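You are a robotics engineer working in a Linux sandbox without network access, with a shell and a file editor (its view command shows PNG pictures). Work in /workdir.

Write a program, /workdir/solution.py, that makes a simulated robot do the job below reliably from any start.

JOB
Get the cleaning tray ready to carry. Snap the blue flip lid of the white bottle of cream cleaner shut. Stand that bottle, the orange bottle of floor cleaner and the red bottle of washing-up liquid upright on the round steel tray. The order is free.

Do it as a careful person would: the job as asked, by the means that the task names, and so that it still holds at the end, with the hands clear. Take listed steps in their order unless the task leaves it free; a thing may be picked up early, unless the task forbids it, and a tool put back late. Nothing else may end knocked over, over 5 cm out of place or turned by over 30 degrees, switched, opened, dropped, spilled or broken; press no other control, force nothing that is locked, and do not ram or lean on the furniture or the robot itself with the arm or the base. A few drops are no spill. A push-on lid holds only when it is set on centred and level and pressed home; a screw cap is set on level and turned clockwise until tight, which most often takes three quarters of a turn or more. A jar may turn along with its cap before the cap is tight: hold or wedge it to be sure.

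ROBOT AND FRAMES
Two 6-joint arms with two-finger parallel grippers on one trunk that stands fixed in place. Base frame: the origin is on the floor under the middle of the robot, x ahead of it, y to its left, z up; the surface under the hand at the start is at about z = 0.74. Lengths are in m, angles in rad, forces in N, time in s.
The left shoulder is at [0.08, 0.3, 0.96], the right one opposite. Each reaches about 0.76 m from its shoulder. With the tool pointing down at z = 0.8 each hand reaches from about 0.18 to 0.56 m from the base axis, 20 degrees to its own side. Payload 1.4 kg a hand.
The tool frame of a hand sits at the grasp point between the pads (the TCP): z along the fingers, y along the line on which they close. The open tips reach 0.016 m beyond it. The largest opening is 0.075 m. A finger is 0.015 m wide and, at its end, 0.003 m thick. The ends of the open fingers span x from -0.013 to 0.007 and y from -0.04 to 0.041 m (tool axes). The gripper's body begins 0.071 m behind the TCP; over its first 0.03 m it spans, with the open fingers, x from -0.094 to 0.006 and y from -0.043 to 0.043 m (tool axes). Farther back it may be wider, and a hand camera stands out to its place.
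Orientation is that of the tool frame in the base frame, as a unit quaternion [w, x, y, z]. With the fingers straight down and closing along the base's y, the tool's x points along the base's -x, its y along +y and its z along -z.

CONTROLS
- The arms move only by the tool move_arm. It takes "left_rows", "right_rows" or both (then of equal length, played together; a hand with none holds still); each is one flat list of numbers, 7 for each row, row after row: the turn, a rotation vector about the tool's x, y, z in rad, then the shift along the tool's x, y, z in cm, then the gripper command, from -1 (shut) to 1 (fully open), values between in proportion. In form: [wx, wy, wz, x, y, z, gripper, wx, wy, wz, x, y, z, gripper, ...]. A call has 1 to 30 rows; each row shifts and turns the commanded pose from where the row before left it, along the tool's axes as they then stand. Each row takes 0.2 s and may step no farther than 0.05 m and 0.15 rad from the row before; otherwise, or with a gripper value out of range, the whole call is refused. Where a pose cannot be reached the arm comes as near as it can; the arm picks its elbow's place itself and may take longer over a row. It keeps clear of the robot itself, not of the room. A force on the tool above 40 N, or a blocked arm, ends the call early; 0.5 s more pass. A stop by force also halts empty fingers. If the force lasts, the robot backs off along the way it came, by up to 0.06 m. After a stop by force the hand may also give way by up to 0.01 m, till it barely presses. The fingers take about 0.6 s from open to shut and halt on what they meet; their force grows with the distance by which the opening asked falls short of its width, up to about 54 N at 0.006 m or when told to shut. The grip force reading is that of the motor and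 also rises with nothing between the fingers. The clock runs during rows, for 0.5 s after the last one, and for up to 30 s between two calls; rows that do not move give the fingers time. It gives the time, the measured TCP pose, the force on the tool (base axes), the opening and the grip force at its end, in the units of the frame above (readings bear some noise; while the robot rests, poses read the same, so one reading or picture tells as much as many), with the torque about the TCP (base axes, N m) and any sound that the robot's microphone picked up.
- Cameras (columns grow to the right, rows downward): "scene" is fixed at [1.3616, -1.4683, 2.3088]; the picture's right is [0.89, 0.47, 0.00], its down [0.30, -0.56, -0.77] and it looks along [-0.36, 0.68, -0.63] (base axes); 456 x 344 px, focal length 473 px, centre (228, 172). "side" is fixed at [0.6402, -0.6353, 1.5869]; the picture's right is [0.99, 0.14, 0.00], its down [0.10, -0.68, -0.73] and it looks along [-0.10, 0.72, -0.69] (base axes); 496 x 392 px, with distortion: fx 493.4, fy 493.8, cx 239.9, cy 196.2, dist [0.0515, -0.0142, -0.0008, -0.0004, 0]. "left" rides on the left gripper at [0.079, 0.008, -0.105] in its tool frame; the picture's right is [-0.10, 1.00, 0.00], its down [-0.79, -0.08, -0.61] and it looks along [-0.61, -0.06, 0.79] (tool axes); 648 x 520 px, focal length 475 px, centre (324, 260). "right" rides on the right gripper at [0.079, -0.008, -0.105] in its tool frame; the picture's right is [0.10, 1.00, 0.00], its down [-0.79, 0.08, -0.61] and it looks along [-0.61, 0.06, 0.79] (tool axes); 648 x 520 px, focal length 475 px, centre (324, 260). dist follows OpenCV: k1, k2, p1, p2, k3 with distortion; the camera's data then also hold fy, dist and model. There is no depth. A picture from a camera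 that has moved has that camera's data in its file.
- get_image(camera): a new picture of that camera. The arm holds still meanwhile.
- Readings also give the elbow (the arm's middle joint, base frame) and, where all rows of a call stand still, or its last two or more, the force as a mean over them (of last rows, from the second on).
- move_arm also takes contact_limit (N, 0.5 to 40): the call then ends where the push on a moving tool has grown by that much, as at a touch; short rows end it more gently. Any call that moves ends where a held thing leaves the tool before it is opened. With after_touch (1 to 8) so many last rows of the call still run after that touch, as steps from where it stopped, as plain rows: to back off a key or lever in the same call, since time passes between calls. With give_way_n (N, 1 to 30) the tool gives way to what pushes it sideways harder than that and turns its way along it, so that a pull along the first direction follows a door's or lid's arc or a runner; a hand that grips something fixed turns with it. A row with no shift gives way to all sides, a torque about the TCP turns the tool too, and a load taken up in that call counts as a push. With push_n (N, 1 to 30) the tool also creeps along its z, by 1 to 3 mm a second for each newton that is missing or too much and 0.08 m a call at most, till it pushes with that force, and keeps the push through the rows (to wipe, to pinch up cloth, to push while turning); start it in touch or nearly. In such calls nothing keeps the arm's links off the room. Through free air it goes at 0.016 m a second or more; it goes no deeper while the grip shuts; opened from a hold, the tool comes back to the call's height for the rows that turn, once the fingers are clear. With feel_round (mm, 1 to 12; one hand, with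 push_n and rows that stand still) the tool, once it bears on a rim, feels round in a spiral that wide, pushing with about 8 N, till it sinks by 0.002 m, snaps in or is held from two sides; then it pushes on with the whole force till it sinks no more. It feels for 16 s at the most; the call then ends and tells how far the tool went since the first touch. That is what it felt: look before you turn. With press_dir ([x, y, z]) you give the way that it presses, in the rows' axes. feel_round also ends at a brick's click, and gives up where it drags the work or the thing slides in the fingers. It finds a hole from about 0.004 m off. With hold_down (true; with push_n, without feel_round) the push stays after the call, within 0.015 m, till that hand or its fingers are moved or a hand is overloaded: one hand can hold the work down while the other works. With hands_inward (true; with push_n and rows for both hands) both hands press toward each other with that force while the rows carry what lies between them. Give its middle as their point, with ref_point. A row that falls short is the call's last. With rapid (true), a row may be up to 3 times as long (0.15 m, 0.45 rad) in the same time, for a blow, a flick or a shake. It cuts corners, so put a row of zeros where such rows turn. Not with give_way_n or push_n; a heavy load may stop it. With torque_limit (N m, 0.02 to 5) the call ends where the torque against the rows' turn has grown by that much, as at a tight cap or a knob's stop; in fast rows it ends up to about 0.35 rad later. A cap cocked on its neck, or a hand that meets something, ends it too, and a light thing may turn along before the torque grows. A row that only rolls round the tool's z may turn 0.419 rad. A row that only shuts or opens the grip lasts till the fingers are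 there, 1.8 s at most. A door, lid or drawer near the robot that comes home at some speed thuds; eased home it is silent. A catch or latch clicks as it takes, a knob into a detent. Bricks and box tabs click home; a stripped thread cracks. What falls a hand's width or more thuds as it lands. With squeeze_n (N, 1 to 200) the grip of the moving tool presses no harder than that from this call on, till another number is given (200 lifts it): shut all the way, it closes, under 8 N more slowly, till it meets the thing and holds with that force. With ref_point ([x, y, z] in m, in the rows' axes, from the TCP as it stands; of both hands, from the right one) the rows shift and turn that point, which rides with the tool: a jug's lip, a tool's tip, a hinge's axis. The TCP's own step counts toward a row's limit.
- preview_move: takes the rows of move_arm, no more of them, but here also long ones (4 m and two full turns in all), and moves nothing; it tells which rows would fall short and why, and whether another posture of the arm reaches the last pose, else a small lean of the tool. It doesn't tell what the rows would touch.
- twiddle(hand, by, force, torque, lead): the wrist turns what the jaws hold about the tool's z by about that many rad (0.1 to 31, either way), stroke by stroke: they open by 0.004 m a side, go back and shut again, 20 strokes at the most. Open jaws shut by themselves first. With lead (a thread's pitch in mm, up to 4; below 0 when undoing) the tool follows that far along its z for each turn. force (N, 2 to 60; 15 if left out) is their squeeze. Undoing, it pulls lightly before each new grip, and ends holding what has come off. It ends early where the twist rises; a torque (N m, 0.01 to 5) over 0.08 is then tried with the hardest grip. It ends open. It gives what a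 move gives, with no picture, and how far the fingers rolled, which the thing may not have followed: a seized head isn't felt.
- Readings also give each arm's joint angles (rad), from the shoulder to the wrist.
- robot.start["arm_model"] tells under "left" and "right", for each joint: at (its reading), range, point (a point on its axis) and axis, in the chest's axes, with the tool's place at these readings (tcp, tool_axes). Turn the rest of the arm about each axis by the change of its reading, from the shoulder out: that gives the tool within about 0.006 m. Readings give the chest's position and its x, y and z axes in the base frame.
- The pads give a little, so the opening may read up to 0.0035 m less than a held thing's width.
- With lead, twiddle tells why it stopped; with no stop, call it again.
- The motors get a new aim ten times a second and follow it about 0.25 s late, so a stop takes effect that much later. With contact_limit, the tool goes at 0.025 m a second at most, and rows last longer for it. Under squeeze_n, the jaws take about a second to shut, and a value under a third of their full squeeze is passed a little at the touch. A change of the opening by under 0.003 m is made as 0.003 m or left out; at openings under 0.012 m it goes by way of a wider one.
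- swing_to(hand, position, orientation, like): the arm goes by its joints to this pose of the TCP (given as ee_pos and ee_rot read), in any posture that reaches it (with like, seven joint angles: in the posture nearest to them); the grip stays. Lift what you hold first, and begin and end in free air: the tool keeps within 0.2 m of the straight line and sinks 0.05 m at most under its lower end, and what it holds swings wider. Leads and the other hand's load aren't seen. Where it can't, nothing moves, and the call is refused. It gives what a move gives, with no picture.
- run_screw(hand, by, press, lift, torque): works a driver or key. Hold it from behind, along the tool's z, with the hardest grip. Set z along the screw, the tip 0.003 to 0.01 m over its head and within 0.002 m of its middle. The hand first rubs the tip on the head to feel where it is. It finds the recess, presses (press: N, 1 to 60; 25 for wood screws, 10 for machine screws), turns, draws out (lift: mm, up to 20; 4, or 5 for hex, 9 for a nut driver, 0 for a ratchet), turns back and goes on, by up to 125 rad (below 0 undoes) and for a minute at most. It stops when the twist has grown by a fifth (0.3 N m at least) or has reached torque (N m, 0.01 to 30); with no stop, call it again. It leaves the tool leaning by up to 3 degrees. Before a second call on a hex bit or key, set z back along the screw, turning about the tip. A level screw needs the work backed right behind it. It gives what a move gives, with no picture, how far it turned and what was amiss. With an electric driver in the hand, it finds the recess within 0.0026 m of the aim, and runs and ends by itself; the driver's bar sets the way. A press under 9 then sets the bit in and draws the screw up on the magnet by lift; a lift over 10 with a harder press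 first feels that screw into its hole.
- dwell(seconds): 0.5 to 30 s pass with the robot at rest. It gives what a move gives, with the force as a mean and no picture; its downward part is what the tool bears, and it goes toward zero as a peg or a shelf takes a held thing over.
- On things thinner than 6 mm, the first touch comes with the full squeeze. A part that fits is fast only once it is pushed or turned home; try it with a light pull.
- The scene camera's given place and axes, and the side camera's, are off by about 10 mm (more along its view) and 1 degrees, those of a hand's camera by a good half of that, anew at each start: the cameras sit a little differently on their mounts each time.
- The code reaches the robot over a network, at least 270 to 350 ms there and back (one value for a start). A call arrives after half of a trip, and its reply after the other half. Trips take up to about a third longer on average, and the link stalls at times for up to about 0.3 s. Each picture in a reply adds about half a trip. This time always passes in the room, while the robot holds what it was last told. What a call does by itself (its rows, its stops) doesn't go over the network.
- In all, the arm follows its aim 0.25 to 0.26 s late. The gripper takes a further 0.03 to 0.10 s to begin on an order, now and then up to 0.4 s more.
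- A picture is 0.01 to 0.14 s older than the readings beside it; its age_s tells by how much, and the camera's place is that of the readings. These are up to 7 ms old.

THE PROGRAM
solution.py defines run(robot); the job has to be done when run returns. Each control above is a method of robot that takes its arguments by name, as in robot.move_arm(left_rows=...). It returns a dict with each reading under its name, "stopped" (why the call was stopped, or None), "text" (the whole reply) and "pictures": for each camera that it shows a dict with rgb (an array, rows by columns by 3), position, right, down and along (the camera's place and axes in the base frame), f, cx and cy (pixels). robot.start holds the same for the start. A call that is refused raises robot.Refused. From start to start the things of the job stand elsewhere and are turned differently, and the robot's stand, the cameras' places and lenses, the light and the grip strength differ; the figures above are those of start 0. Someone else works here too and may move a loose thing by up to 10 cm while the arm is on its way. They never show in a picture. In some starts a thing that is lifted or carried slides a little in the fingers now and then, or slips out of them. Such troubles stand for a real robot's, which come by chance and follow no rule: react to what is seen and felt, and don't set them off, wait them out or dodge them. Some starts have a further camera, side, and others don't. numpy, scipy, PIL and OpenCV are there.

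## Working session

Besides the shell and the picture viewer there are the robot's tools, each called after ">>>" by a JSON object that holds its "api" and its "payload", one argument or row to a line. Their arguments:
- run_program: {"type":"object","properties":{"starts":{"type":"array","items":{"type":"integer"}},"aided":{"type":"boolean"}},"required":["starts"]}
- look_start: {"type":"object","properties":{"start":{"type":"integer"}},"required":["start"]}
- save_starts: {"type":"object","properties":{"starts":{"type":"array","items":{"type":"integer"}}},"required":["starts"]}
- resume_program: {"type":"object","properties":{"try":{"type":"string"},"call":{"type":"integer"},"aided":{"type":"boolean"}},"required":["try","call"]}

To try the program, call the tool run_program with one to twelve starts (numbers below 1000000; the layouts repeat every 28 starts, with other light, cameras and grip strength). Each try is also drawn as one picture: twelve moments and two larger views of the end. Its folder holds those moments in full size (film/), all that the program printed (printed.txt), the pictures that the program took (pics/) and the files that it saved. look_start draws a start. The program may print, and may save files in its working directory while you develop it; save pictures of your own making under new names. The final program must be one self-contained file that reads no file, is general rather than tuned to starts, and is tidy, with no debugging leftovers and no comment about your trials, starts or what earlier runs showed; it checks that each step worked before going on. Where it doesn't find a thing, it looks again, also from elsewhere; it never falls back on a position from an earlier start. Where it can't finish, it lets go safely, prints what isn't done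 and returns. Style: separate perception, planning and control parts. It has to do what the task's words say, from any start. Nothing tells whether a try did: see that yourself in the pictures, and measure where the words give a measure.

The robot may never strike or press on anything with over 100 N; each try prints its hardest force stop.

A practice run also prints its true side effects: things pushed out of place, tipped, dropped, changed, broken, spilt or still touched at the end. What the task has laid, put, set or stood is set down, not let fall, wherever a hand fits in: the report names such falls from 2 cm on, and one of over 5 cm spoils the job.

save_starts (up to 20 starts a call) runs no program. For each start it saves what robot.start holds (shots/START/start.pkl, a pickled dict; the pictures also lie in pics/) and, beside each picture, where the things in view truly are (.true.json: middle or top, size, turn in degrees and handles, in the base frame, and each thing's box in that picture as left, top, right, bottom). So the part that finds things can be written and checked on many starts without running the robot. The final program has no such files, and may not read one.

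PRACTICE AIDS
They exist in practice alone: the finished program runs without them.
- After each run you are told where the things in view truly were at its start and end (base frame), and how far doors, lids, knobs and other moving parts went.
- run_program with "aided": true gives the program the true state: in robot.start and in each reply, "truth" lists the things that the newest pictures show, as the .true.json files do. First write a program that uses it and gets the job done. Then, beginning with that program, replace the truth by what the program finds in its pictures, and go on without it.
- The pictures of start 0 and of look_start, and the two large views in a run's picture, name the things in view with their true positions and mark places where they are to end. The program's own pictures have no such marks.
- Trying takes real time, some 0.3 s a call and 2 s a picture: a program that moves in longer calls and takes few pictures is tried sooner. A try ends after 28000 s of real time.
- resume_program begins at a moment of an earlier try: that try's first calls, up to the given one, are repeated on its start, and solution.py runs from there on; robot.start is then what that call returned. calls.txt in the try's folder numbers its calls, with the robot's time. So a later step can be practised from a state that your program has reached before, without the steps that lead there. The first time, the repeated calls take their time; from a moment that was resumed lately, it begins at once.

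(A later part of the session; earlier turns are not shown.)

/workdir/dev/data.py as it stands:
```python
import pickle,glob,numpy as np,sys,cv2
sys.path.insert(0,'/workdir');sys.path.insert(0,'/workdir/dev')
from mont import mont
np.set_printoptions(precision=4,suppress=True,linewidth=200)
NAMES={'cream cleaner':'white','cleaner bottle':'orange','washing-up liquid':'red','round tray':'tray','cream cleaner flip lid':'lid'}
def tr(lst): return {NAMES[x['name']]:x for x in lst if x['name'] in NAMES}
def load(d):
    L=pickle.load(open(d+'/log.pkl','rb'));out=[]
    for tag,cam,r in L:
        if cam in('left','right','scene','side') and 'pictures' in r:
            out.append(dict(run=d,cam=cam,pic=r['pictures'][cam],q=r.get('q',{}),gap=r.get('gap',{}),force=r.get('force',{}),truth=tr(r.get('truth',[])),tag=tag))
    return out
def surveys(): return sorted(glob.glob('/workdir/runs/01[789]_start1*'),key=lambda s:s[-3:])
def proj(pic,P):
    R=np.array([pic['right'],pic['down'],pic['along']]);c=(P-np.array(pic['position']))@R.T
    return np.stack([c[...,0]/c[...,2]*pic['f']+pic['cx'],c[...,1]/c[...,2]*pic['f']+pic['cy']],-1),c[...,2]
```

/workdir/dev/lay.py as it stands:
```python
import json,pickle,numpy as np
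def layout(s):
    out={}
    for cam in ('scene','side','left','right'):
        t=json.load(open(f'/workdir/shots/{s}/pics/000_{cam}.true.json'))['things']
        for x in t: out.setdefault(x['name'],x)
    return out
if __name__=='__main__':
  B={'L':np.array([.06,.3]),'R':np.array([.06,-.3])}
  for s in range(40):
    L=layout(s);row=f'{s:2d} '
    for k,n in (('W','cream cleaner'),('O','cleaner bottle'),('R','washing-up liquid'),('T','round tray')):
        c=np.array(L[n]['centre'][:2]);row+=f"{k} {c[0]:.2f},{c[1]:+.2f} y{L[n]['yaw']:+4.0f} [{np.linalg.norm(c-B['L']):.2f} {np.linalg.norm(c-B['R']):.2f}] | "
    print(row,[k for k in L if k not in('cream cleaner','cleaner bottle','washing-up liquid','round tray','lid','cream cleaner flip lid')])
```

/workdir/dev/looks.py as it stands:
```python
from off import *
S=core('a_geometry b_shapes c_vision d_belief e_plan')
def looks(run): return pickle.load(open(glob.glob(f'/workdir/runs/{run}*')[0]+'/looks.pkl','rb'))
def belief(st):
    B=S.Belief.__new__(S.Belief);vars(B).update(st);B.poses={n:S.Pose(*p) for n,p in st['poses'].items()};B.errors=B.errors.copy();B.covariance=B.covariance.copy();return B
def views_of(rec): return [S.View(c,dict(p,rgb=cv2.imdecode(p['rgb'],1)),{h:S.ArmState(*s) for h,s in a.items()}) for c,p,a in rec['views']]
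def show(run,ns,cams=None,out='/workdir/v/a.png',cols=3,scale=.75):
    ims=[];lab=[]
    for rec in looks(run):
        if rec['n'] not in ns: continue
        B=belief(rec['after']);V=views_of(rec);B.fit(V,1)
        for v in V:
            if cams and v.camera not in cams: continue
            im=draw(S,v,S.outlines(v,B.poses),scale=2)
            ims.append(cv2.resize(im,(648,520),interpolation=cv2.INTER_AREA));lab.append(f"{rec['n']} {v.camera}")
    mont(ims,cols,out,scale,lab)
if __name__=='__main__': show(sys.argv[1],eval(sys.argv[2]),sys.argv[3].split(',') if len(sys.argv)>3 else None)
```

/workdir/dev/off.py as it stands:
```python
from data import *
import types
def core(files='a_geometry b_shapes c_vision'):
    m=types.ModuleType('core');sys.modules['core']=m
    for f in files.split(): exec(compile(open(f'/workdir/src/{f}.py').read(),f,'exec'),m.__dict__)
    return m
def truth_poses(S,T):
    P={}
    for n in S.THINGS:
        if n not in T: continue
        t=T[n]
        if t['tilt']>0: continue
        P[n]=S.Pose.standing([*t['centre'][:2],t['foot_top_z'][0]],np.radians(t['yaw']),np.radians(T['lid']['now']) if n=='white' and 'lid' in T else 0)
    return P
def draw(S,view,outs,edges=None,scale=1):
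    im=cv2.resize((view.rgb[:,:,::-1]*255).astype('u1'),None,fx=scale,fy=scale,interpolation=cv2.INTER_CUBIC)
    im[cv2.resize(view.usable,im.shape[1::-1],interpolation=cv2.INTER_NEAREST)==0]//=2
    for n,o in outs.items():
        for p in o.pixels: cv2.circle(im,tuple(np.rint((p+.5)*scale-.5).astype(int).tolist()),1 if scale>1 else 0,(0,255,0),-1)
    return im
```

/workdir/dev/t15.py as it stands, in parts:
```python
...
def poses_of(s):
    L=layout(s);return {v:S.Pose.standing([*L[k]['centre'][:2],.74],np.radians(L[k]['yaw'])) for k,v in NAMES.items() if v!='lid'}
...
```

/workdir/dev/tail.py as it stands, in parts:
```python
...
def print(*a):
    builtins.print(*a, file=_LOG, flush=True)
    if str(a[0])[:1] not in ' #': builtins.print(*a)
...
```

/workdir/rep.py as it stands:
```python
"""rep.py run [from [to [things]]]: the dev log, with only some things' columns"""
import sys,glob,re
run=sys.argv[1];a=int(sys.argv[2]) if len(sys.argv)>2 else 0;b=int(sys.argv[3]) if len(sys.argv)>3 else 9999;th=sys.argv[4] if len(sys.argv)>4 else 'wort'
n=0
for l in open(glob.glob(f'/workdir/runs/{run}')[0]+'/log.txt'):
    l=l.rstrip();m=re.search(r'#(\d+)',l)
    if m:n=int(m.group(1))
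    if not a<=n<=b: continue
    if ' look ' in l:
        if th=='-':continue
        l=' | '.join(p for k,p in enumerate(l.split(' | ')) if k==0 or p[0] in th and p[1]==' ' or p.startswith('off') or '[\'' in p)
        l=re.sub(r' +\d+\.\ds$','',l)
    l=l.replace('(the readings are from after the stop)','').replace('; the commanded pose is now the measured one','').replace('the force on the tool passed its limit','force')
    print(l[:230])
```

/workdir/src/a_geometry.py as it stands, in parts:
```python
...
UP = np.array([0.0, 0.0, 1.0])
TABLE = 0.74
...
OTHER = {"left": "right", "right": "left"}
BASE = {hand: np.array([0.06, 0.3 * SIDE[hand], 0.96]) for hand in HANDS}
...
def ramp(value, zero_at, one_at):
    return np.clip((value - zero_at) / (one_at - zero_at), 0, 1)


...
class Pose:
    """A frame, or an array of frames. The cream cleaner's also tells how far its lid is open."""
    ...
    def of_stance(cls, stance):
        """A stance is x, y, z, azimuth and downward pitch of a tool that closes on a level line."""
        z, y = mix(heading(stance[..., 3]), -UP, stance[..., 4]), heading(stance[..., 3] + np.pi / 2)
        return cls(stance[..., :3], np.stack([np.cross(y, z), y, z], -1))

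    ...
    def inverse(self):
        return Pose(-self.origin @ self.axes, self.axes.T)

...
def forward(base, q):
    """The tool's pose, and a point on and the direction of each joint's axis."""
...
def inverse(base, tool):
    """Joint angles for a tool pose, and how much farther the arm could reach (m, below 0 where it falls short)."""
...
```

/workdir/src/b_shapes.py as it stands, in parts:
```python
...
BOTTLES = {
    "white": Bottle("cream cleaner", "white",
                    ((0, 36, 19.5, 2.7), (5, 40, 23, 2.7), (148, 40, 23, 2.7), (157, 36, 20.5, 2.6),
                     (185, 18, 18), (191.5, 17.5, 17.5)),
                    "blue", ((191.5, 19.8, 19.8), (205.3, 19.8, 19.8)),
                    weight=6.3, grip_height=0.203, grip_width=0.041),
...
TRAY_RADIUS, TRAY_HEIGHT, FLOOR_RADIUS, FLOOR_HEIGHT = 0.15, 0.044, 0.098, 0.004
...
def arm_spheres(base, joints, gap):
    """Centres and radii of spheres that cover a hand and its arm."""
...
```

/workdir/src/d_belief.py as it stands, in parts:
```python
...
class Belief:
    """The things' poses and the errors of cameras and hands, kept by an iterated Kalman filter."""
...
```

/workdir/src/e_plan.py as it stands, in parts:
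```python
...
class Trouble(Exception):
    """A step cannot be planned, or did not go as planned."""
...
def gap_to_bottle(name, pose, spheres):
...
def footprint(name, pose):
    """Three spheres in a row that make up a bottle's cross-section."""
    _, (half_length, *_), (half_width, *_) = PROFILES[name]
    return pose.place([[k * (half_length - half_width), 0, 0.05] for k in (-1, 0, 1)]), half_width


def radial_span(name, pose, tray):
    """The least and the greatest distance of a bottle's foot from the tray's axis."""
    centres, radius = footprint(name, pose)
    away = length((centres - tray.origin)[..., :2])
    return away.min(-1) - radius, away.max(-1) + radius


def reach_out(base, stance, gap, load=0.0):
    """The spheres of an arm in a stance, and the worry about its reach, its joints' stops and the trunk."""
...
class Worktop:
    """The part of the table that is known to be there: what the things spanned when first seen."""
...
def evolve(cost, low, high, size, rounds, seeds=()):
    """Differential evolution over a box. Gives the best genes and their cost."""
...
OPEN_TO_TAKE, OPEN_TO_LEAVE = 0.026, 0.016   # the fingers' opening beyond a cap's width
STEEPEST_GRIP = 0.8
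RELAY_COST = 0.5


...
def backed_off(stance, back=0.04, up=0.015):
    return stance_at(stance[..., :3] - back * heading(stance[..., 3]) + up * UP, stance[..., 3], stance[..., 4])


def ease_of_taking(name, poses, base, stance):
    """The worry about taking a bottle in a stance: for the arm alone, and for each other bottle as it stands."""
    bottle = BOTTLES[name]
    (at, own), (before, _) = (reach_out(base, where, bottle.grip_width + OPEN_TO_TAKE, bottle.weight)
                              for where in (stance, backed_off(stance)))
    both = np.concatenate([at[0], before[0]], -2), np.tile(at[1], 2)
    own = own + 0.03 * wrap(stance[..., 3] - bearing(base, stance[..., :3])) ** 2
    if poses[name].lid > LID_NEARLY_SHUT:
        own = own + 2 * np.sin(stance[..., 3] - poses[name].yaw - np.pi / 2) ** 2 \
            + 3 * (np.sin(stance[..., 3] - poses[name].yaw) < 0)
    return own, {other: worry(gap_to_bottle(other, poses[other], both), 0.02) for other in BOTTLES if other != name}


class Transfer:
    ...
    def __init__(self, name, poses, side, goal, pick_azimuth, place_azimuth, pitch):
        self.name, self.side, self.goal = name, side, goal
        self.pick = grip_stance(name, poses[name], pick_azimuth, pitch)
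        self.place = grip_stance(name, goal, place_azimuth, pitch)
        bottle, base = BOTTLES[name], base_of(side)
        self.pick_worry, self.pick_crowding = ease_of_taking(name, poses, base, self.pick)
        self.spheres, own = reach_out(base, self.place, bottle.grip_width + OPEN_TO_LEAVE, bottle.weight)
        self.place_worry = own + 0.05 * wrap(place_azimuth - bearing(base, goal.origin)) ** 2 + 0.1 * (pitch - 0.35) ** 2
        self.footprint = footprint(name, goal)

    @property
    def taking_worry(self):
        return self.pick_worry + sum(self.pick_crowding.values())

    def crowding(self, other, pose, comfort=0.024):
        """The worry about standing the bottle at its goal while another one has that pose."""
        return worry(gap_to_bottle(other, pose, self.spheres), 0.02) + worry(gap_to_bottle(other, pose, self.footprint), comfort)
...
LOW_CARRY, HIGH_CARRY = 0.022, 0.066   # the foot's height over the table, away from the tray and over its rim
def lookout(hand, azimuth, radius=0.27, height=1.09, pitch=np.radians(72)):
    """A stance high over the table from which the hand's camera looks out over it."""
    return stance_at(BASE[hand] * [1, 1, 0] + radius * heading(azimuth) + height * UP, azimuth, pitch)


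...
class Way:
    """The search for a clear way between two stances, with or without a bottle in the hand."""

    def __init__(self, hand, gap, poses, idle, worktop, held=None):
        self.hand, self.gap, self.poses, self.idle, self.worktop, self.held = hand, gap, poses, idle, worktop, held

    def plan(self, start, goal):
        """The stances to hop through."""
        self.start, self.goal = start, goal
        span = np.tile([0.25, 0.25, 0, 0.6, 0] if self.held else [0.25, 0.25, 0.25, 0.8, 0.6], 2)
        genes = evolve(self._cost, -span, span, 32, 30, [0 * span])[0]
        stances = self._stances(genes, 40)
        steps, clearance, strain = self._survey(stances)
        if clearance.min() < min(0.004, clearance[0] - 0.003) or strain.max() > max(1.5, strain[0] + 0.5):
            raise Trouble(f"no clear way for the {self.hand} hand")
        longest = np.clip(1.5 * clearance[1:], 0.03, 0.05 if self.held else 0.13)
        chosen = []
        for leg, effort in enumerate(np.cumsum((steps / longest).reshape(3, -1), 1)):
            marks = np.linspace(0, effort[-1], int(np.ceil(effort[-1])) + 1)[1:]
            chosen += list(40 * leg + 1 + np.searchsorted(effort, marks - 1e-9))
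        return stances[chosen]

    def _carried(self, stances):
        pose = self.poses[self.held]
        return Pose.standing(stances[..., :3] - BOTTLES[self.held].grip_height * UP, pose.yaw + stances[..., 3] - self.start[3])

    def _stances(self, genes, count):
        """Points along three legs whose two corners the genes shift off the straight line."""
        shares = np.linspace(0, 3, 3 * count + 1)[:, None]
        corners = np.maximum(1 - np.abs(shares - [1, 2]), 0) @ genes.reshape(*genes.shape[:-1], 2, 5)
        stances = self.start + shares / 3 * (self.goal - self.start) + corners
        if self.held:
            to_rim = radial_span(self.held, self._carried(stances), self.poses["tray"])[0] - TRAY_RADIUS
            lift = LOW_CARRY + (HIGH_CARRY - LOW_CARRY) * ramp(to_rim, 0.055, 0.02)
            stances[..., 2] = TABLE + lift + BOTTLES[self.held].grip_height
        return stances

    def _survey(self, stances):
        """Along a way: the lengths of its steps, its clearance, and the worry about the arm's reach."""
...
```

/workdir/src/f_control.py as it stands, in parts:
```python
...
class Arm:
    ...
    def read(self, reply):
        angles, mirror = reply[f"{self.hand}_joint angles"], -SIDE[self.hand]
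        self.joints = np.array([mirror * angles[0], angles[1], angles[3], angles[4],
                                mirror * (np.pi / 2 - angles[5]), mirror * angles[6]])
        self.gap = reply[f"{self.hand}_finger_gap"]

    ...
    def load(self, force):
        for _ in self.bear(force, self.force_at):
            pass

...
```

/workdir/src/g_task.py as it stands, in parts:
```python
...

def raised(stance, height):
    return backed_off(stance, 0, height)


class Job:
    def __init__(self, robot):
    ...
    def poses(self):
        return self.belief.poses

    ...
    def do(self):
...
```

```bash
cd /workdir && cat > dev/t18.py <<'E'
from off import *
import re
S=core('a_geometry b_shapes')
for d in sorted(glob.glob('/workdir/runs/025_*'),key=lambda d:int(d.split('start')[1])):
    t=open(d+'/log.txt').read()
    for part in t.split(' transfer ')[1:]:
        m=re.match(r'(\w+) (\w+) pick \[(.*?)\] place \[(.*?)\] worry (.*)',part)
        pick,place=(np.array(m.group(k).split(),float) for k in (3,4))
        out=[]
        for st in (pick,place,place+[0,0,.062,0,0]):
            q,sp=S.inverse(S.BASE[m.group(2)],S.Pose.of_stance(st));out.append(f'{q[2]:.2f}/{sp*1000:.0f}')
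        if min(float(o.split('/')[0]) for o in out)<1.0:
            print(d[-7:],m.group(1),out,'pitch',place[4],m.group(5),re.findall(r'load \d+->0.* F (.*)',part)[:1],part.count('passed its limit')//2)
E
cd dev && python t18.py; cd ..; for s in 3 11; do n=$(grep -m1 -B3 Trouble runs/025_start$s/log.txt | grep -o '#[0-9]*' | tail -1 | tr -d '#'); python rep.py 025_start$s $((n-30)) $((n+30)) $([ $s = 3 ] && echo r || echo wo); echo; done
```

```text
_start1 white ['2.40/273', '0.66/11', '0.49/4'] pitch 0.0 0.02 0.07 ['[-6.3, -3.0, -3.0]'] 0
_start1 orange ['1.15/53', '0.66/11', '0.30/-1'] pitch 0.0 0.03 0.07 ['[3.0, -0.4, -9.2]'] 0
_start1 red ['0.78/18', '1.74/139', '1.64/122'] pitch 0.183 0.00 0.01 ['[-1.7, 0.6, -1.6]'] 0
_start1 red ['0.85/24', '0.92/30', '0.67/12'] pitch 0.35 0.00 0.00 ['[-4.1, -0.1, -2.8]'] 0
_start2 orange ['2.23/235', '0.64/10', '0.30/-2'] pitch 0.0 0.00 0.08 ['[-1.4, 0.3, -5.4]'] 4
_start2 orange ['2.20/228', '0.71/14', '0.42/2'] pitch 0.0 0.00 0.03 [] 0
_start2 orange ['2.20/228', '0.71/14', '0.42/2'] pitch 0.0 0.00 0.03 [] 2
_start3 white ['1.96/179', '0.76/17', '0.57/7'] pitch 0.096 0.00 0.01 ['[-2.0, 0.3, -3.6]'] 0
_start3 red ['0.77/18', '1.48/96', '1.35/77'] pitch 0.318 0.00 0.00 ['[1.9, -0.4, -4.4]'] 0
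_start3 red ['0.78/19', '1.40/85', '1.25/64'] pitch 0.376 0.00 0.00 ['[10.6, 0.0, -3.6]'] 0
_start3 red ['0.77/18', '1.34/76', '1.17/55'] pitch 0.404 0.00 0.00 [] 0
_start4 orange ['2.41/275', '1.00/36', '0.70/14'] pitch 0.35 0.01 0.00 [] 0
_start4 orange ['2.37/266', '1.01/38', '0.73/15'] pitch 0.351 0.00 0.00 ['[0.8, 0.2, -8.8]'] 0
_start5 orange ['2.31/254', '0.68/12', '0.30/0'] pitch 0.0 0.00 0.06 ['[0.3, 0.1, -5.5]'] 2
_start5 orange ['2.29/248', '0.75/17', '0.51/5'] pitch 0.0 0.00 0.01 ['[0.0, -0.1, -5.9]'] 3
_start5 orange ['2.29/248', '0.75/17', '0.51/5'] pitch 0.0 0.00 0.01 [] 1
_start6 red ['2.68/339', '0.78/19', '0.44/3'] pitch 0.283 0.00 0.00 ['[-9.8, 2.2, -3.7]'] 0
_start6 orange ['1.80/149', '1.12/50', '0.88/26'] pitch 0.353 0.00 0.00 ['[-9.6, 3.0, -8.1]'] 0
_start7 orange ['1.01/38', '0.70/13', '0.39/1'] pitch 0.0 0.01 0.03 ['[6.4, 4.3, -7.3]'] 4
_start7 white ['2.46/286', '0.74/16', '0.58/7'] pitch 0.044 0.00 0.01 ['[4.6, 2.0, -4.7]'] 0
_start7 orange ['1.50/99', '0.73/15', '0.46/3'] pitch 0.0 0.00 0.02 [] 0
_start8 white ['2.39/271', '0.77/18', '0.55/6'] pitch 0.144 0.00 0.00 ['[-6.5, 2.2, -3.9]'] 0
_start8 orange ['2.66/334', '0.78/19', '0.30/-3'] pitch 0.341 0.00 0.00 ['[-0.4, -0.4, -6.7]'] 1
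_start8 orange ['2.07/202', '0.77/18', '0.30/-4'] pitch 0.346 0.00 0.00 [] 4
_start9 white ['2.56/309', '0.77/18', '0.58/7'] pitch 0.108 0.00 0.01 ['[5.3, 0.4, -5.7]'] 0
_start9 red ['0.80/20', '1.15/52', '0.97/34'] pitch 0.34 0.00 0.00 ['[1.1, 0.8, -1.8]'] 0
_start9 orange ['1.55/107', '1.18/56', '0.96/33'] pitch 0.35 0.00 0.00 ['[4.3, 1.0, -7.3]'] 0
start10 orange ['2.54/304', '1.01/38', '0.83/23'] pitch 0.089 0.00 0.01 ['[-1.5, 0.2, -7.2]'] 0
start11 white ['2.86/383', '0.63/10', '0.36/1'] pitch 0.058 0.02 0.11 [] 0
start11 white ['2.63/328', '0.63/10', '0.41/2'] pitch 0.011 0.03 0.11 ['[7.1, 0.6, -4.2]'] 0
start11 orange ['2.34/258', '0.60/8', '0.30/-4'] pitch 0.0 0.01 0.19 ['[0.6, 0.3, -5.7]'] 0
start11 orange ['2.40/274', '0.60/8', '0.30/-4'] pitch 0.0 0.00 0.19 ['[1.3, 1.1, -5.6]'] 0
start11 orange ['2.35/260', '0.58/7', '0.30/-5'] pitch 0.0 0.00 0.19 [] 0
start11 orange ['2.37/266', '0.58/7', '0.30/-5'] pitch 0.0 0.00 0.19 ['[2.3, 0.1, -7.1]'] 0
start11 orange ['2.33/257', '0.58/7', '0.30/-5'] pitch 0.0 0.00 0.19 [] 0
start12 white ['1.98/184', '1.14/51', '0.96/33'] pitch 0.352 0.00 0.00 ['[5.2, 0.4, -2.7]'] 0
start12 orange ['1.07/43', '0.77/18', '0.30/-0'] pitch 0.207 0.00 0.00 ['[1.5, -0.3, -8.5]'] 0
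start12 red ['0.90/28', '1.57/109', '1.43/88'] pitch 0.35 0.00 0.00 ['[1.0, -0.6, -2.1]'] 0
start12 red ['0.78/18', '1.40/85', '1.26/65'] pitch 0.329 0.00 0.00 ['[3.1, -1.5, -2.1]'] 0
  #244 look sdlr | r s0.73/387 4,1,-0 y0 | off [ 3 -2  3]
  #250 look sdl | r s0.65/318 4,1,-0 y0 | off [-2 -3 -1]
  #257 look l | r s0.61/126 5,1,-0 y-0 | off [-2 -1 -7]
  #260 look l | r s0.67/127 5,2,-0 y0 | off [-1 -1 -1]
#261 t=299 load 0->5 gap 0.0298 off [-0.888  1.713 -0.873] F [-2.9, 0.6, 0.0]
  #270 look sdlr | r s0.65/269 4,1,-0 y0 | off [ -2   0 -10]
#270 t=304 put
Trouble: no clear way for the left hand.
  #275 look sdlr | r s0.66/270 4,1,-1 y1 | off [ -2   1 -10]
#275 t=309 put
  #281 look sdlr | r s0.65/278 4,1,-1 y0 | off [ 2  1 -2]
  #288 look sdlr | r s0.61/301 5,1,-1 y-0 | off [ 2 -1  3]
  #295 look sdlr | r s0.63/291 4,1,-2 y0 | off [ 0 -1 -1]
#295 t=327 set_down gap 0.0298
#298 t=333 load 5->0 gap 0.0298 off [0.685 0.627 8.374] F [1.9, -0.4, -4.4]

  #152 look sdlr | w s0.77/282 3,-1,-0 y-1 L0/-0 | o s0.76/389 2,-1,-1 y-1 | off [1 0 1]
  #158 look sdr | w s0.72/323 3,-1,-0 y-1 L0/-0 | o s0.77/306 2,-0,-1 y-1 | off [-2  0  0]
  #163 look r | w s0.58/128 4,-0,-0 y-1 L0/-0 | o s0.81/41 3,0,-1 y-1 | off [ 0  0 -1]
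#164 t=203 load 0->6 gap 0.0422 off [ 1.233  0.933 -1.007] F [-2.0, -0.2, 1.6]
  #174 look sdlr | w s0.22/321 28,-16,46 y-4 t5/0 L0/-0 | o s0.71/419 3,0,-1 y-1 | off [ 12 -11  24]
#174 t=210 put
   #175 !! ['stopped (right hand): the held thing left the tool']
Trouble: the right arm stopped: stopped (right hand): the held thing left the tool.
  #182 look sdlr | w s0.76/292 5,-1,-0 y-1 L0/-0 | o s0.75/375 4,0,-1 y-1 | off [ 1  8 19] ['white']
#182 t=218 withdraw
  #196 look sdlr | w s0.73/370 5,-1,-0 y-1 L0/-0 | o s0.74/461 4,-0,-1 y-0
   plan_deliveries ['white', np.False_, 1.09] 5s
#196 t=234 transfer white right pick [ 0.416 -0.273  0.943  0.942  0.011] place [ 0.823 -0.24   0.946  0.088  0.011] worry 0.03 0.11
  #205 look sdlr | w s0.75/299 5,-1,-0 y-1 L0/-0 | o s0.73/448 4,-0,-1 y-1 | off [ 1 -1  3]
```

```bash
cd /workdir && for s in 4 10; do n=$(grep -m1 -B3 Trouble runs/025_start$s/log.txt | grep -o '#[0-9]*' | tail -1 | tr -d '#'); th=$(grep -B30 -m1 Trouble runs/025_start$s/log.txt | grep transfer | tail -1 | awk '{print substr($4,1,1)}'); python rep.py 025_start$s $((n-32)) $((n+10)) $th; echo; done; python rep.py 025_start11 300 700 - | cut -c1-150 | head -40; python rep.py 025_start3 220 235 -
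```

```text
  #255 look sdlr | o s0.70/355 -8,1,0 y1 | off [-3  0 -4]
  #261 look sdl | o s0.74/311 -7,2,0 y0 | off [-1 -1  2]
  #266 look l | o s0.78/99 -7,3,0 y0 | off [ 0 -2 -1]
#267 t=282 load 0->10 gap 0.0384 off [ 0.109 -0.553  0.268] F [-2.1, -2.3, 0.6]
  #278 look sdlr | o s0.66/303 -8,3,1 y1 | off [0 3 0]
#278 t=289 put
  #285 look sdlr | o s0.09/335 40,42,119 y4 t18/1 | off [27  0 88]
   #286 !! ['stopped (left hand): the held thing left the tool']
Trouble: the left arm stopped: stopped (left hand): the held thing left the tool.
  #293 look sdlr | o s0.74/349 -8,4,0 y2 | t s0.79/343 -9,5,-0 ['orange']
#293 t=302 withdraw

  #346 look sdlr | r s0.73/290 -3,2,-0 y-0 | off [-1  0 -3]
  #352 look sdl | r s0.72/321 -3,2,-0 y-0 | off [-2 -1 -2]
  #357 look l | r s0.57/123 -3,2,-0 y-0 | off [1 1 1]
#358 t=381 load 0->5 gap 0.0286 off [1.411 1.638 1.746] F [-3.0, -1.2, 1.2]
  #367 look sdlr | r s0.58/267 -3,0,0 y-0 | off [-1 -2 -4]
#367 t=386 put
  #374 look sdlr | r s0.58/278 -3,2,-1 y-2 | off [ 0 -1  2]
   #376 !! ['stopped (left hand): the held thing left the tool']
Trouble: the left arm stopped: stopped (left hand): the held thing left the tool.
  #383 look sdlr | r s0.75/291 -3,1,0 y-1 | off [ 3 -1  6] ['red']
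#383 t=402 withdraw

   plan_deliveries ['orange', np.False_, 0.83] 2s
#308 t=356 transfer orange right pick [ 0.495 -0.16   0.98   0.992  0.   ] place [ 0.807 -0.141  0.984  0.206  0.   ] worry 0.01 0.19
#334 t=389 load 0->10 gap 0.0382 off [1.604 0.736 1.002] F [-2.9, -0.6, 0.1]
#345 t=397 put
Trouble: no clear way for the right hand.
#350 t=401 put
#372 t=423 set_down gap 0.0382
#375 t=429 load 10->0 gap 0.0382 off [0.001 1.474 2.961] F [0.6, 0.3, -5.7]
#389 t=441 withdraw
   plan_deliveries ['orange', np.False_, 0.82] 2s
#402 t=456 transfer orange right pick [ 0.523 -0.151  0.98   0.06   0.   ] place [ 0.807 -0.141  0.984  0.208  0.   ] worry 0.00 0.19
#430 t=491 load 0->10 gap 0.0382 off [0.614 0.135 0.729] F [1.9, 0.6, 0.6]
#441 t=499 put
Trouble: no clear way for the right hand.
#446 t=504 put
#466 t=522 set_down gap 0.0381
#469 t=529 load 10->0 gap 0.0381 off [ 0.811 -0.348  3.324] F [1.3, 1.1, -5.6]
#483 t=541 withdraw
   plan_deliveries ['orange', np.False_, 0.81] 2s
#496 t=555 transfer orange right pick [ 0.545 -0.15   0.981  0.311  0.   ] place [ 0.808 -0.141  0.984  0.209  0.   ] worry 0.00 0.19
#521 t=587 load 0->10 gap 0.0382 off [ 0.127  0.144 -0.768] F [-3.0, -1.2, 1.4]
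   #527 !! ['stopped (right hand): the held thing left the tool']
Trouble: the right arm stopped: stopped (right hand): the held thing left the tool.
#534 t=598 withdraw
   plan_deliveries ['orange', np.False_, 0.82] 2s
#546 t=613 transfer orange right pick [ 0.54  -0.152  0.981  0.317  0.   ] place [ 0.808 -0.141  0.984  0.209  0.   ] worry 0.00 0.19
#571 t=645 load 0->10 gap 0.0381 off [ 0.117  0.438 -1.714] F [-2.9, -0.8, 0.3]
#582 t=653 put
Trouble: no clear way for the right hand.
#587 t=658 put
#607 t=676 set_down gap 0.0381
#610 t=682 load 10->0 gap 0.0381 off [0.788 0.106 3.685] F [2.3, 0.1, -7.1]
#624 t=694 withdraw
   plan_deliveries ['orange', np.False_, 0.81] 2s
#637 t=709 transfer orange right pick [ 0.549 -0.15   0.981  0.295  0.   ] place [ 0.808 -0.141  0.984  0.209  0.   ] worry 0.00 0.19
#662 t=741 load 0->10 gap 0.0381 off [1.105 0.355 0.676] F [-4.3, -1.3, 1.6]
#673 t=749 put
Trouble: no clear way for the right hand.
calls 673 cpu 97
   plan_deliveries ['red', np.True_, 0.5] 2s
#226 t=256 relay
   plan_relay [0.06] 1s
#226 t=256 transfer red left pick [ 0.774  0.194  0.945 -0.164  0.318] place [ 0.623  0.002  0.946 -0.697  0.318] worry 0.00 0.00
```

```bash
cd /workdir/dev && cat > t19.py <<'E'
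from looks import *
np.set_printoptions(precision=3,suppress=True,linewidth=200)
L=looks('025_start3');P0=belief(L[0]['after']).poses
rec=[r for r in L if r['n']==270][0];P=belief(rec['after']).poses
a=rec['views'][0][2];idle=S.forward(S.BASE['right'],a['right'][0])[0].stance
start=np.array([0.774,0.194,0.967,-0.164,0.318]);goal=np.array([0.623,0.002,0.946,-0.697,0.318])
W=S.Way('left',.03,P,idle,S.Worktop(P0),'red');W.start,W.goal=start,goal
span=np.tile([0.25,0.25,0,.6,0],2)
for size,rounds in ((32,30),(64,60)):
    g,c=S.evolve(W._cost,-span,span,size,rounds,[0*span]);st=W._stances(g,40);steps,cl,sr=W._survey(st)
    print(g,c,cl[::8],sr.max(),idle)
for n in P:print(n,P[n].origin)
E
python t19.py
```

```text
[ 0.055 -0.015  0.     0.163  0.     0.043 -0.079  0.     0.281  0.   ] 7.04415006694848 [ 0.04   0.031  0.025  0.019  0.011  0.003 -0.005 -0.     0.013  0.033  0.056  0.043  0.033  0.027  0.024  0.025] 2.2194348155608665 [ 0.291 -0.165  1.085  0.458  1.294]
[-0.183  0.115  0.    -0.456  0.    -0.194  0.031  0.    -0.298  0.   ] 6.027126411128758 [0.04  0.039 0.036 0.023 0.009 0.029 0.013 0.011 0.013 0.026 0.047 0.031 0.017 0.016 0.015 0.025] 0.02535367171469167 [ 0.291 -0.165  1.085  0.458  1.294]
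white [ 0.811 -0.243  0.744]
orange [0.585 0.14  0.74 ]
red [0.769 0.194 0.751]
tray [ 0.761 -0.26   0.739]
```

```bash
cd /workdir/dev && cat > t21.py <<'E'
from looks import *
import json
for d in sorted(glob.glob('/workdir/runs/'+sys.argv[1]+'_*'),key=lambda d:int(d.split('start')[1])):
    L=pickle.load(open(d+'/looks.pkl','rb'));s=int(d.split('start')[1])
    N={'cream cleaner':'white','cleaner bottle':'orange','washing-up liquid':'red','round tray':'tray'}
    last={}
    for f in glob.glob(f'/workdir/shots/{s%28}/pics/*.true.json'):
        j=json.load(open(f))
        for t in (j if isinstance(j,list) else j['things']):
            if t['name'] in N:last[N[t['name']]]=np.array(t['centre'])
    out=[]
    for r in L:
        held=r['args'][0] if r['kind']=='follow' else None
        for n,t in r['truth'].items():
            if n=='lid':continue
            c=np.array(t['centre'])
            if n in last and n!=held and np.linalg.norm((c-last[n])[:2])>.015: out.append((r['n'],n,((c-last[n])*1000).round().tolist()))
            last[n]=c
    print(s,out)
E
python t21.py 025; ls ../runs/025_start1; head -c 600 ../runs/025_start1/calls.txt
```

```text
1 []
2 []
3 []
4 []
5 [(234, 'tray', [-14.0, -12.0, 0.0])]
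6 []
7 []
8 []
9 []
10 [(383, 'red', [-38.0, -89.0, -25.0])]
11 []
12 []
calls.txt
film
film.png
log.txt
looks.pkl
pics
printed.txt
solution.py
1 1.0 s swing_to
2 2.1 s swing_to
3 3.2 s swing_to
4 4.3 s swing_to
5 5.3 s swing_to
6 6.4 s swing_to
7 7.5 s swing_to
8 8.6 s swing_to
9 9.7 s swing_to
10 10.8 s swing_to
11 12.0 s swing_to
12 13.2 s swing_to
13 14.4 s dwell
14 14.8 s get_image
15 16.2 s swing_to
16 17.5 s swing_to
17 18.8 s dwell
18 19.1 s get_image
19 20.4 s swing_to
20 21.7 s swing_to
21 23.0 s dwell
22 23.3 s get_image
23 24.6 s swing_to
24 25.9 s swing_to
25 27.2 s dwell
26 27.5 s get_image
27 28.9 s swing_to
28 30.1 s swing_to
29 31.4 s dwell
30 31.7 s get_image
31 32.1 s get_image
32 32.6 s get_image
33 34.0 s swing_to
```

```bash
cd /workdir && python - <<'E'
p='src/e_plan.py';s=open(p).read()
s=s.replace("[[k * (half_length - half_width), 0, 0.05] for k","[[k * (half_length - half_width), 0, 0.01] for k")
s=s.replace("""self.spheres, own = reach_out(base, self.place, bottle.grip_width + OPEN_TO_LEAVE, bottle.weight)""","""self.spheres, own = reach_out(base, raised(self.place, 0.012), bottle.grip_width + OPEN_TO_LEAVE, bottle.weight)""")
s=s.replace('''def ease_of_taking(''','''def raised(stance, height):
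    return backed_off(stance, 0, height)


def ease_of_taking(''')
a=s.index('    def plan(self, start, goal):');b=s.index('        longest = ')
s=s[:a]+'''    def plan(self, start, goal):
        """The stances to hop through."""
        self.start, self.goal = start, goal
        low, high = (np.tile(bound, 2) for bound in (self.HELD_DETOUR if self.held else self.FREE_DETOUR))
        genes = np.zeros(10)
        for size in (32, 80, 200):
            genes = evolve(self._cost, low, high, size, 24 + size // 5, [genes])[0]
            stances = self._stances(genes, 40)
            steps, clearance, strain = self._survey(stances)
            if clearance.min() > min(0.02, clearance[0], clearance[-1]) - 0.004 and strain.max() < max(strain[0], strain[-1]) + 0.2:
                break
        if clearance.min() < min(0.004, clearance[0] - 0.003) or strain.max() > max(1.5, strain[0] + 0.5):
            raise Trouble(f"no clear way for the {self.hand} hand")
'''+s[b:]
s=s.replace('''with or without a bottle in the hand."""
''','''with or without a bottle in the hand."""

    HELD_DETOUR = (-0.3, -0.3, 0, -0.7, 0), (0.3, 0.3, 0.12, 0.7, 0)
    FREE_DETOUR = (-0.25, -0.25, -0.25, -0.8, -0.6), (0.25, 0.25, 0.25, 0.8, 0.6)
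''')
s=s.replace('''            to_rim = radial_span(self.held, self._carried(stances), self.poses["tray"])[0] - TRAY_RADIUS
            lift = LOW_CARRY + (HIGH_CARRY - LOW_CARRY) * ramp(to_rim, 0.055, 0.02)
            stances[..., 2] = TABLE + lift + BOTTLES[self.held].grip_height
''','''            nearest, farthest = radial_span(self.held, self._carried(stances), self.poses["tray"])
            over_rim = np.minimum(ramp(nearest - TRAY_RADIUS, 0.055, 0.02), ramp(farthest - FLOOR_RADIUS, -0.002, 0.03))
            lift = LOW_CARRY + (HIGH_CARRY - LOW_CARRY) * over_rim + corners[..., 2]
            stances[..., 2] = TABLE + lift + BOTTLES[self.held].grip_height
''')
open(p,'w').write(s)
p='src/g_task.py';s=open(p).read()
s=s.replace('''def raised(stance, height):
    return backed_off(stance, 0, height)


''','')
open(p,'w').write(s)
E
cat dev/t15.py | head -20; cat dev/par.sh; cat dev/off.py | head -30
cat > dev/t20.py <<'E'
"""kinematic dry run of the whole job on true layouts"""
from off import *
from t15 import poses_of
import time
S=core('a_geometry b_shapes c_vision d_belief e_plan f_control g_task')
np.set_printoptions(precision=2,suppress=True,linewidth=200)
class A(S.Arm):
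    def __init__(s,hand): s.hand=hand;s.base=S.BASE[hand];s.hold=None;s.gap=.075;s.miss=0;s.stance=S.lookout(hand,.6);s.force=np.zeros(3);s.force_at=np.zeros(3);s.n=0
    def hop(s,st,free=True): s.stance=st;s.n+=1;return {'text':'click'}
    pose=property(lambda s:S.Pose.of_stance(s.stance))
    joints=property(lambda s:S.inverse(s.base,s.pose)[0])
    def set_fingers(s,g): s.gap=g if g else (S.BOTTLES[s.want].grip_width if s.want else 0)
class J(S.Job):
    def __init__(s,P):
        s.arms={h:A(h) for h in S.HANDS};s.fixed=();s.belief=S.Belief(());s.belief.poses=P;s.worktop=S.Worktop(P);s.log=[]
        s.slots,s.relays={},dict.fromkeys(S.BOTTLES,0);s.lid_shut=False;s.lost=[]
        for a in s.arms.values():a.want=None
    def rise(s,a):pass
    def survey(s,*a):pass
    def look(s,*c):
        for a in s.arms.values():
            if a.hold:s.poses[a.hold.name]=a.pose@a.hold.grip
        return []
    def take(s,arm,m):
        arm.want=m.name;s.log.append(f'\n   {m.name} {arm.hand} {"relay" if m.goal.origin[2]<.742 else ""} w{m.taking_worry:.2f}/{m.place_worry:.2f}');super().take(arm,m);arm.want=None
    def way(s,arm,goal):
        W=S.Way(arm.hand,arm.gap,s.poses,s.arms[S.OTHER[arm.hand]].stance,s.worktop,arm.hold and arm.hold.name);t=time.time();st=W.plan(arm.stance,goal)
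        full=np.vstack([arm.stance,st]);fine=np.vstack([np.linspace(a,b,5) for a,b in zip(full,full[1:])]);_,cl,sr=W._survey(fine)
        el=S.inverse(arm.base,S.Pose.of_stance(st))[0][:,2].min()
        s.worst.append((cl.min()*1000,sr.max(),el if arm.hold else 9,(st[:,2].max()-.74-S.BOTTLES[arm.hold.name].grip_height)*1000 if arm.hold else 0))
        s.log.append(f"[{'H' if arm.hold else ''}{len(st)} c{cl.min()*1000:.0f} s{sr.max():.1f}"+(f" e{el:.2f} z{s.worst[-1][3]:.0f}" if arm.hold else '')+']');return st
if __name__=='__main__':
  for k in eval(sys.argv[1])[int(os.environ.get('PART',0))::int(os.environ.get('PARTS',1))]:
    P={n:S.Pose(p.origin,p.axes,p.lid) for n,p in poses_of(k%28).items()}
    j=J(P);j.worst=[];t=time.time();msgs=[];S.print=lambda *a:msgs.append(a[0]);j.do();w=np.array(j.worst)
    print(k,msgs,f'relays {sum(j.relays.values())} clear {w[:,0].min():.0f} strain {w[:,1].max():.2f} elbow {w[:,2].min():.2f} lift {w[:,3].max():.0f} hops {sum(a.n for a in j.arms.values())} {time.time()-t:.0f}s',*(j.log if len(sys.argv)>2 else []),flush=True)
E
```

```text
from off import *
from lay import layout
import time
S=core('a_geometry b_shapes c_vision d_belief e_plan')
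def poses_of(s):
    L=layout(s);return {v:S.Pose.standing([*L[k]['centre'][:2],.74],np.radians(L[k]['yaw'])) for k,v in NAMES.items() if v!='lid'}
if __name__=='__main__':
  for s in range(28)[int(sys.argv[1])::int(sys.argv[2])]:
    P=poses_of(s);row=f'{s:02d}'
    for S.SIZE,S.ROUNDS in eval(sys.argv[3]):
        t0=time.time();plan,first,rel,c=S.plan_deliveries(P,list(S.BOTTLES),dict.fromkeys(S.BOTTLES,0),{});row+=f' | {c:.2f} {first[0]}{"*" if rel else " "} {time.time()-t0:.0f}s'
    M={n:S.delivery(n,P,g) for n,g in plan.items()}
    row+=' gaps '+str([int(1000*S.gap_to_bottle(a,M[a].goal,M[b].footprint)) for a,b in S.itertools.combinations(M,2)])+' wall '+str([int(98-1000*S.radial_span(n,m.goal,P['tray'])[1]) for n,m in M.items()])
    row+=' '+' '.join(f"{n[0]}:{S.hand_of(m.side)[0]} p{np.degrees(m.pick[4]):.0f} pk{m.pick_worry:.1f} pl{m.place_worry:.2f}" for n,m in M.items())
    print(row,flush=True)
#!/bin/bash
cd /workdir/dev; f=$1; shift
OMP_NUM_THREADS=1 python $f 0 2 "$@" > /tmp/a.txt 2>&1 & OMP_NUM_THREADS=1 python $f 1 2 "$@" > /tmp/b.txt 2>&1; wait; sort -s -k1,1 /tmp/a.txt /tmp/b.txt
from data import *
import types
def core(files='a_geometry b_shapes c_vision'):
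    m=types.ModuleType('core');sys.modules['core']=m
    for f in files.split(): exec(compile(open(f'/workdir/src/{f}.py').read(),f,'exec'),m.__dict__)
    return m
def truth_poses(S,T):
    P={}
    for n in S.THINGS:
        if n not in T: continue
        t=T[n]
        if t['tilt']>0: continue
        P[n]=S.Pose.standing([*t['centre'][:2],t['foot_top_z'][0]],np.radians(t['yaw']),np.radians(T['lid']['now']) if n=='white' and 'lid' in T else 0)
    return P
def draw(S,view,outs,edges=None,scale=1):
    im=cv2.resize((view.rgb[:,:,::-1]*255).astype('u1'),None,fx=scale,fy=scale,interpolation=cv2.INTER_CUBIC)
    im[cv2.resize(view.usable,im.shape[1::-1],interpolation=cv2.INTER_NEAREST)==0]//=2
    for n,o in outs.items():
        for p in o.pixels: cv2.circle(im,tuple(np.rint((p+.5)*scale-.5).astype(int).tolist()),1 if scale>1 else 0,(0,255,0),-1)
    return im
```

```bash
cd /workdir/dev && python - <<'E'
s=open('t20.py').read()
s=s.replace("eval(sys.argv[1])[int(os.environ.get('PART',0))::int(os.environ.get('PARTS',1))]","eval(sys.argv[3])[int(sys.argv[1])::int(sys.argv[2])]")
s=s.replace("S.Pose(p.origin,p.axes,p.lid)","S.Pose(p.origin,p.axes,S.LID_AJAR*(n=='white'))").replace("len(sys.argv)>2","len(sys.argv)>4").replace("print(k,msgs","print(f'{k:03d}',msgs")
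open('t20.py','w').write(s)
E
./par.sh t20.py 'range(28)'
```

```text
000 ['Done.'] relays 0 clear 17 strain 0.38 elbow 1.00 lift 66 hops 150 14s
001 ['Done.'] relays 1 clear 10 strain 0.38 elbow 0.68 lift 99 hops 198 19s
002 ['Done.'] relays 0 clear 12 strain 0.38 elbow 0.61 lift 66 hops 158 14s
003 ['Done.'] relays 1 clear 17 strain 0.38 elbow 0.75 lift 66 hops 192 16s
004 ['Done.'] relays 0 clear 17 strain 0.38 elbow 0.87 lift 72 hops 153 13s
005 ['Done.'] relays 0 clear 14 strain 0.38 elbow 0.63 lift 67 hops 155 14s
006 ['Done.'] relays 1 clear 10 strain 0.38 elbow 0.76 lift 101 hops 192 32s
007 ['Done.'] relays 1 clear 16 strain 0.38 elbow 0.67 lift 67 hops 189 17s
008 ['Done.'] relays 0 clear 17 strain 0.38 elbow 0.74 lift 66 hops 163 12s
009 ['Done.'] relays 0 clear 18 strain 0.38 elbow 0.76 lift 66 hops 158 13s
010 ['Done.'] relays 0 clear 18 strain 0.38 elbow 0.80 lift 66 hops 153 11s
011 ['Done.'] relays 0 clear 11 strain 0.38 elbow 0.60 lift 85 hops 162 12s
012 ['Done.'] relays 1 clear 7 strain 0.47 elbow 0.47 lift 108 hops 201 25s
013 ['Done.'] relays 0 clear 17 strain 0.38 elbow 1.08 lift 66 hops 157 14s
014 ['Done.'] relays 0 clear 16 strain 0.38 elbow 1.23 lift 66 hops 158 13s
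015 ['Done.'] relays 0 clear 17 strain 0.38 elbow 0.75 lift 67 hops 156 13s
016 ['Done.'] relays 0 clear 16 strain 0.38 elbow 0.66 lift 66 hops 157 12s
017 ['Done.'] relays 0 clear 19 strain 0.38 elbow 0.71 lift 67 hops 163 13s
018 ['Done.'] relays 0 clear 8 strain 0.38 elbow 0.51 lift 181 hops 154 21s
019 ['Done.'] relays 0 clear 17 strain 0.38 elbow 0.75 lift 66 hops 158 13s
020 ['Done.'] relays 1 clear 17 strain 0.38 elbow 0.88 lift 66 hops 182 16s
021 ['Done.'] relays 1 clear 17 strain 0.38 elbow 0.87 lift 66 hops 189 16s
022 ['Done.'] relays 1 clear 12 strain 0.38 elbow 0.61 lift 66 hops 194 24s
023 ['Done.'] relays 0 clear 11 strain 0.38 elbow 0.62 lift 66 hops 160 12s
024 ['Done.'] relays 1 clear 17 strain 0.38 elbow 0.69 lift 144 hops 200 19s
025 ['Done.'] relays 1 clear 17 strain 0.38 elbow 0.76 lift 67 hops 192 17s
026 ['Done.'] relays 0 clear 17 strain 0.38 elbow 0.76 lift 82 hops 162 21s
027 ['Done.'] relays 0 clear 19 strain 0.38 elbow 0.74 lift 74 hops 155 12s
```

```bash
cd /workdir/dev && OMP_NUM_THREADS=1 python t20.py 0 1 '[1,6,12,18,24]' v; python lay.py | sed -n '1p;3p;8p;14p;20p;26p' | cut -c1-200
```

```text
001 ['Done.'] relays 1 clear 10 strain 0.38 elbow 0.68 lift 99 hops 198 18s [7 c31 s0.4] [5 c25 s0.4] 
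   white right  w0.01/0.04 [5 c22 s0.4] [H9 c76 s0.0 e0.68 z66] [6 c33 s0.4] 
   red left relay w0.00/0.00 [6 c22 s0.4] [H12 c22 s0.0 e0.75 z99] [6 c18 s0.4] 
   red right  w0.00/0.04 [5 c23 s0.4] [H8 c37 s0.0 e0.68 z66] [7 c19 s0.4] 
   orange right  w0.01/0.01 [6 c19 s0.4] [H13 c10 s0.0 e0.75 z66] [6 c24 s0.4]
006 ['Done.'] relays 1 clear 10 strain 0.38 elbow 0.76 lift 101 hops 192 31s 
   white right relay w0.00/0.02 [6 c21 s0.4] [H11 c12 s0.0 e1.45 z53] [4 c22 s0.4] [4 c31 s0.4] [4 c48 s0.4] 
   red left  w0.00/0.00 [5 c22 s0.4] [H15 c10 s0.0 e0.76 z101] [7 c18 s0.4] 
   orange left  w0.00/0.00 [5 c19 s0.4] [H10 c23 s0.0 e1.06 z67] [5 c22 s0.4] 
   white right  w0.00/0.00 [5 c21 s0.4] [H6 c23 s0.0 e0.76 z66] [6 c30 s0.4]
012 ['Done.'] relays 1 clear 7 strain 0.47 elbow 0.47 lift 108 hops 201 23s [5 c31 s0.4] [4 c48 s0.4] 
   white right  w0.00/0.00 [5 c21 s0.4] [H11 c83 s0.0 e0.76 z66] [5 c30 s0.4] 
   red left relay w0.00/0.00 [7 c19 s0.4] [H10 c7 s0.5 e0.47 z108] [7 c16 s0.4] 
   red right  w0.00/0.00 [6 c22 s0.4] [H13 c22 s0.0 e0.76 z66] [6 c18 s0.4] 
   orange right  w0.00/0.00 [6 c19 s0.4] [H13 c22 s0.0 e1.00 z66] [6 c22 s0.4]
018 ['Done.'] relays 0 clear 8 strain 0.38 elbow 0.51 lift 181 hops 154 19s [3 c31 s0.4] [4 c48 s0.4] 
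   red right  w0.01/0.07 [6 c23 s0.4] [H15 c8 s0.4 e0.51 z181] [7 c19 s0.4] 
   white right  w0.00/0.00 [4 c21 s0.4] [H7 c13 s0.0 e0.85 z66] [5 c30 s0.4] 
   orange left  w0.02/0.24 [6 c19 s0.4] [H10 c12 s0.3 e0.54 z66] [6 c25 s0.4]
024 ['Done.'] relays 1 clear 17 strain 0.38 elbow 0.69 lift 144 hops 200 19s [6 c31 s0.4] [6 c47 s0.4] 
   white right relay w0.00/0.00 [7 c21 s0.4] [H12 c24 s0.0 e0.80 z144] [5 c30 s0.4] 
   white left  w0.00/0.02 [6 c22 s0.4] [H8 c29 s0.0 e0.72 z67] [7 c33 s0.4] 
   orange left  w0.00/0.03 [6 c19 s0.4] [H12 c22 s0.0 e0.69 z67] [6 c25 s0.4] 
   red left  w0.01/0.01 [5 c21 s0.4] [H10 c17 s0.0 e0.88 z66] [5 c17 s0.4]
 0 W 0.48,+0.02 y +25 [0.50 0.52] | O 0.55,+0.12 y +38 [0.52 0.64] | R 0.78,+0.21 y +82 [0.73 0.88] | T 0.67,-0.13 y -62 [0.75 0.63] |  []
 2 W 0.46,-0.14 y -62 [0.59 0.43] | O 0.52,+0.04 y-108 [0.53 0.57] | R 0.41,+0.24 y-136 [0.36 0.64] | T 0.81,+0.14 y-149 [0.77 0.87] |  []
 7 W 0.48,-0.05 y+178 [0.55 0.49] | O 0.59,+0.15 y -33 [0.56 0.70] | R 0.81,+0.38 y  +0 [0.75 1.01] | T 0.80,-0.13 y +96 [0.86 0.76] |  []
13 W 0.48,+0.10 y -37 [0.46 0.58] | O 0.41,+0.20 y +57 [0.36 0.61] | R 0.37,+0.50 y+105 [0.37 0.85] | T 0.69,+0.44 y-100 [0.64 0.97] |  []
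19 W 0.49,-0.14 y -84 [0.62 0.46] | O 0.46,+0.23 y+157 [0.41 0.67] | R 0.66,+0.30 y +25 [0.60 0.85] | T 0.74,-0.04 y -63 [0.76 0.73] |  []
25 W 0.43,-0.09 y +12 [0.54 0.43] | O 0.60,+0.09 y +21 [0.58 0.67] | R 0.78,+0.28 y+118 [0.72 0.92] | T 0.75,-0.17 y +28 [0.83 0.70] |  []
```

```bash
cd /workdir && python - <<'E'
p='src/e_plan.py';s=open(p).read()
s=s.replace("""        self.footprint = footprint(name, goal)
""","""        self.footprint = footprint(name, goal)
        between = raised(np.linspace(self.pick, self.place, 5)[1:-1], 0.025)
        arm = arm_spheres(base, inverse(base, Pose.of_stance(between))[0], bottle.grip_width)
        load = between[..., None, :3] - bottle.grip_height * UP, 0.04
        for other in self.pick_crowding:
            gap = np.minimum(*(gap_to_bottle(other, poses[other], body) for body in (arm, load))).min(0)
            self.pick_crowding[other] = self.pick_crowding[other] + DETOUR_COST * ramp(gap, 0.02, -0.04)
""")
s=s.replace("RELAY_COST = 0.5\n","RELAY_COST, DETOUR_COST = 0.5, 0.35\n")
open(p,'w').write(s)
E
cd dev; ./par.sh t20.py 'range(28)'
```

```text
000 ['Done.'] relays 0 clear 17 strain 0.38 elbow 0.98 lift 66 hops 150 16s
001 ['Done.'] relays 1 clear 10 strain 0.38 elbow 0.68 lift 76 hops 200 23s
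002 ['Done.'] relays 0 clear 12 strain 0.38 elbow 0.61 lift 66 hops 158 17s
003 ['Done.'] relays 1 clear 17 strain 0.38 elbow 0.75 lift 137 hops 196 21s
004 ['Done.'] relays 0 clear 17 strain 0.38 elbow 0.75 lift 66 hops 144 14s
005 ['Done.'] relays 0 clear 15 strain 0.38 elbow 0.64 lift 66 hops 156 15s
006 ['Done.'] relays 1 clear 18 strain 0.38 elbow 0.75 lift 66 hops 189 20s
007 ['Done.'] relays 1 clear 16 strain 0.38 elbow 0.67 lift 66 hops 188 21s
008 ['Done.'] relays 0 clear 17 strain 0.38 elbow 0.74 lift 66 hops 159 16s
009 ['Done.'] relays 0 clear 17 strain 0.38 elbow 0.76 lift 67 hops 156 15s
010 ['Done.'] relays 0 clear 17 strain 0.38 elbow 0.91 lift 67 hops 151 16s
011 ['Done.'] relays 0 clear 9 strain 0.38 elbow 0.61 lift 66 hops 163 15s
012 ['Done.'] relays 1 clear 9 strain 0.63 elbow 0.41 lift 116 hops 199 29s
013 ['Done.'] relays 0 clear 17 strain 0.38 elbow 0.91 lift 67 hops 154 16s
014 ['Done.'] relays 0 clear 16 strain 0.38 elbow 1.23 lift 66 hops 159 15s
015 ['Done.'] relays 0 clear 17 strain 0.38 elbow 0.75 lift 66 hops 151 15s
016 ['Done.'] relays 0 clear 16 strain 0.38 elbow 0.66 lift 66 hops 157 15s
017 ['Done.'] relays 0 clear 18 strain 0.38 elbow 0.71 lift 66 hops 163 15s
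018 ['Done.'] relays 1 clear 13 strain 0.38 elbow 0.63 lift 77 hops 185 25s
019 ['Done.'] relays 0 clear 17 strain 0.38 elbow 0.75 lift 66 hops 164 16s
020 ['Done.'] relays 1 clear 17 strain 0.38 elbow 1.14 lift 66 hops 184 19s
021 ['Done.'] relays 1 clear 17 strain 0.38 elbow 0.89 lift 66 hops 191 19s
022 ['Done.'] relays 1 clear 12 strain 0.38 elbow 0.61 lift 66 hops 195 29s
023 ['Done.'] relays 0 clear 14 strain 0.38 elbow 0.62 lift 66 hops 157 15s
024 ['Done.'] relays 1 clear 17 strain 0.38 elbow 0.70 lift 138 hops 200 25s
025 ['Done.'] relays 1 clear 11 strain 0.38 elbow 0.76 lift 133 hops 193 30s
026 ['Done.'] relays 0 clear 17 strain 0.38 elbow 0.76 lift 67 hops 148 15s
027 ['Done.'] relays 0 clear 18 strain 0.38 elbow 0.73 lift 66 hops 155 16s
```

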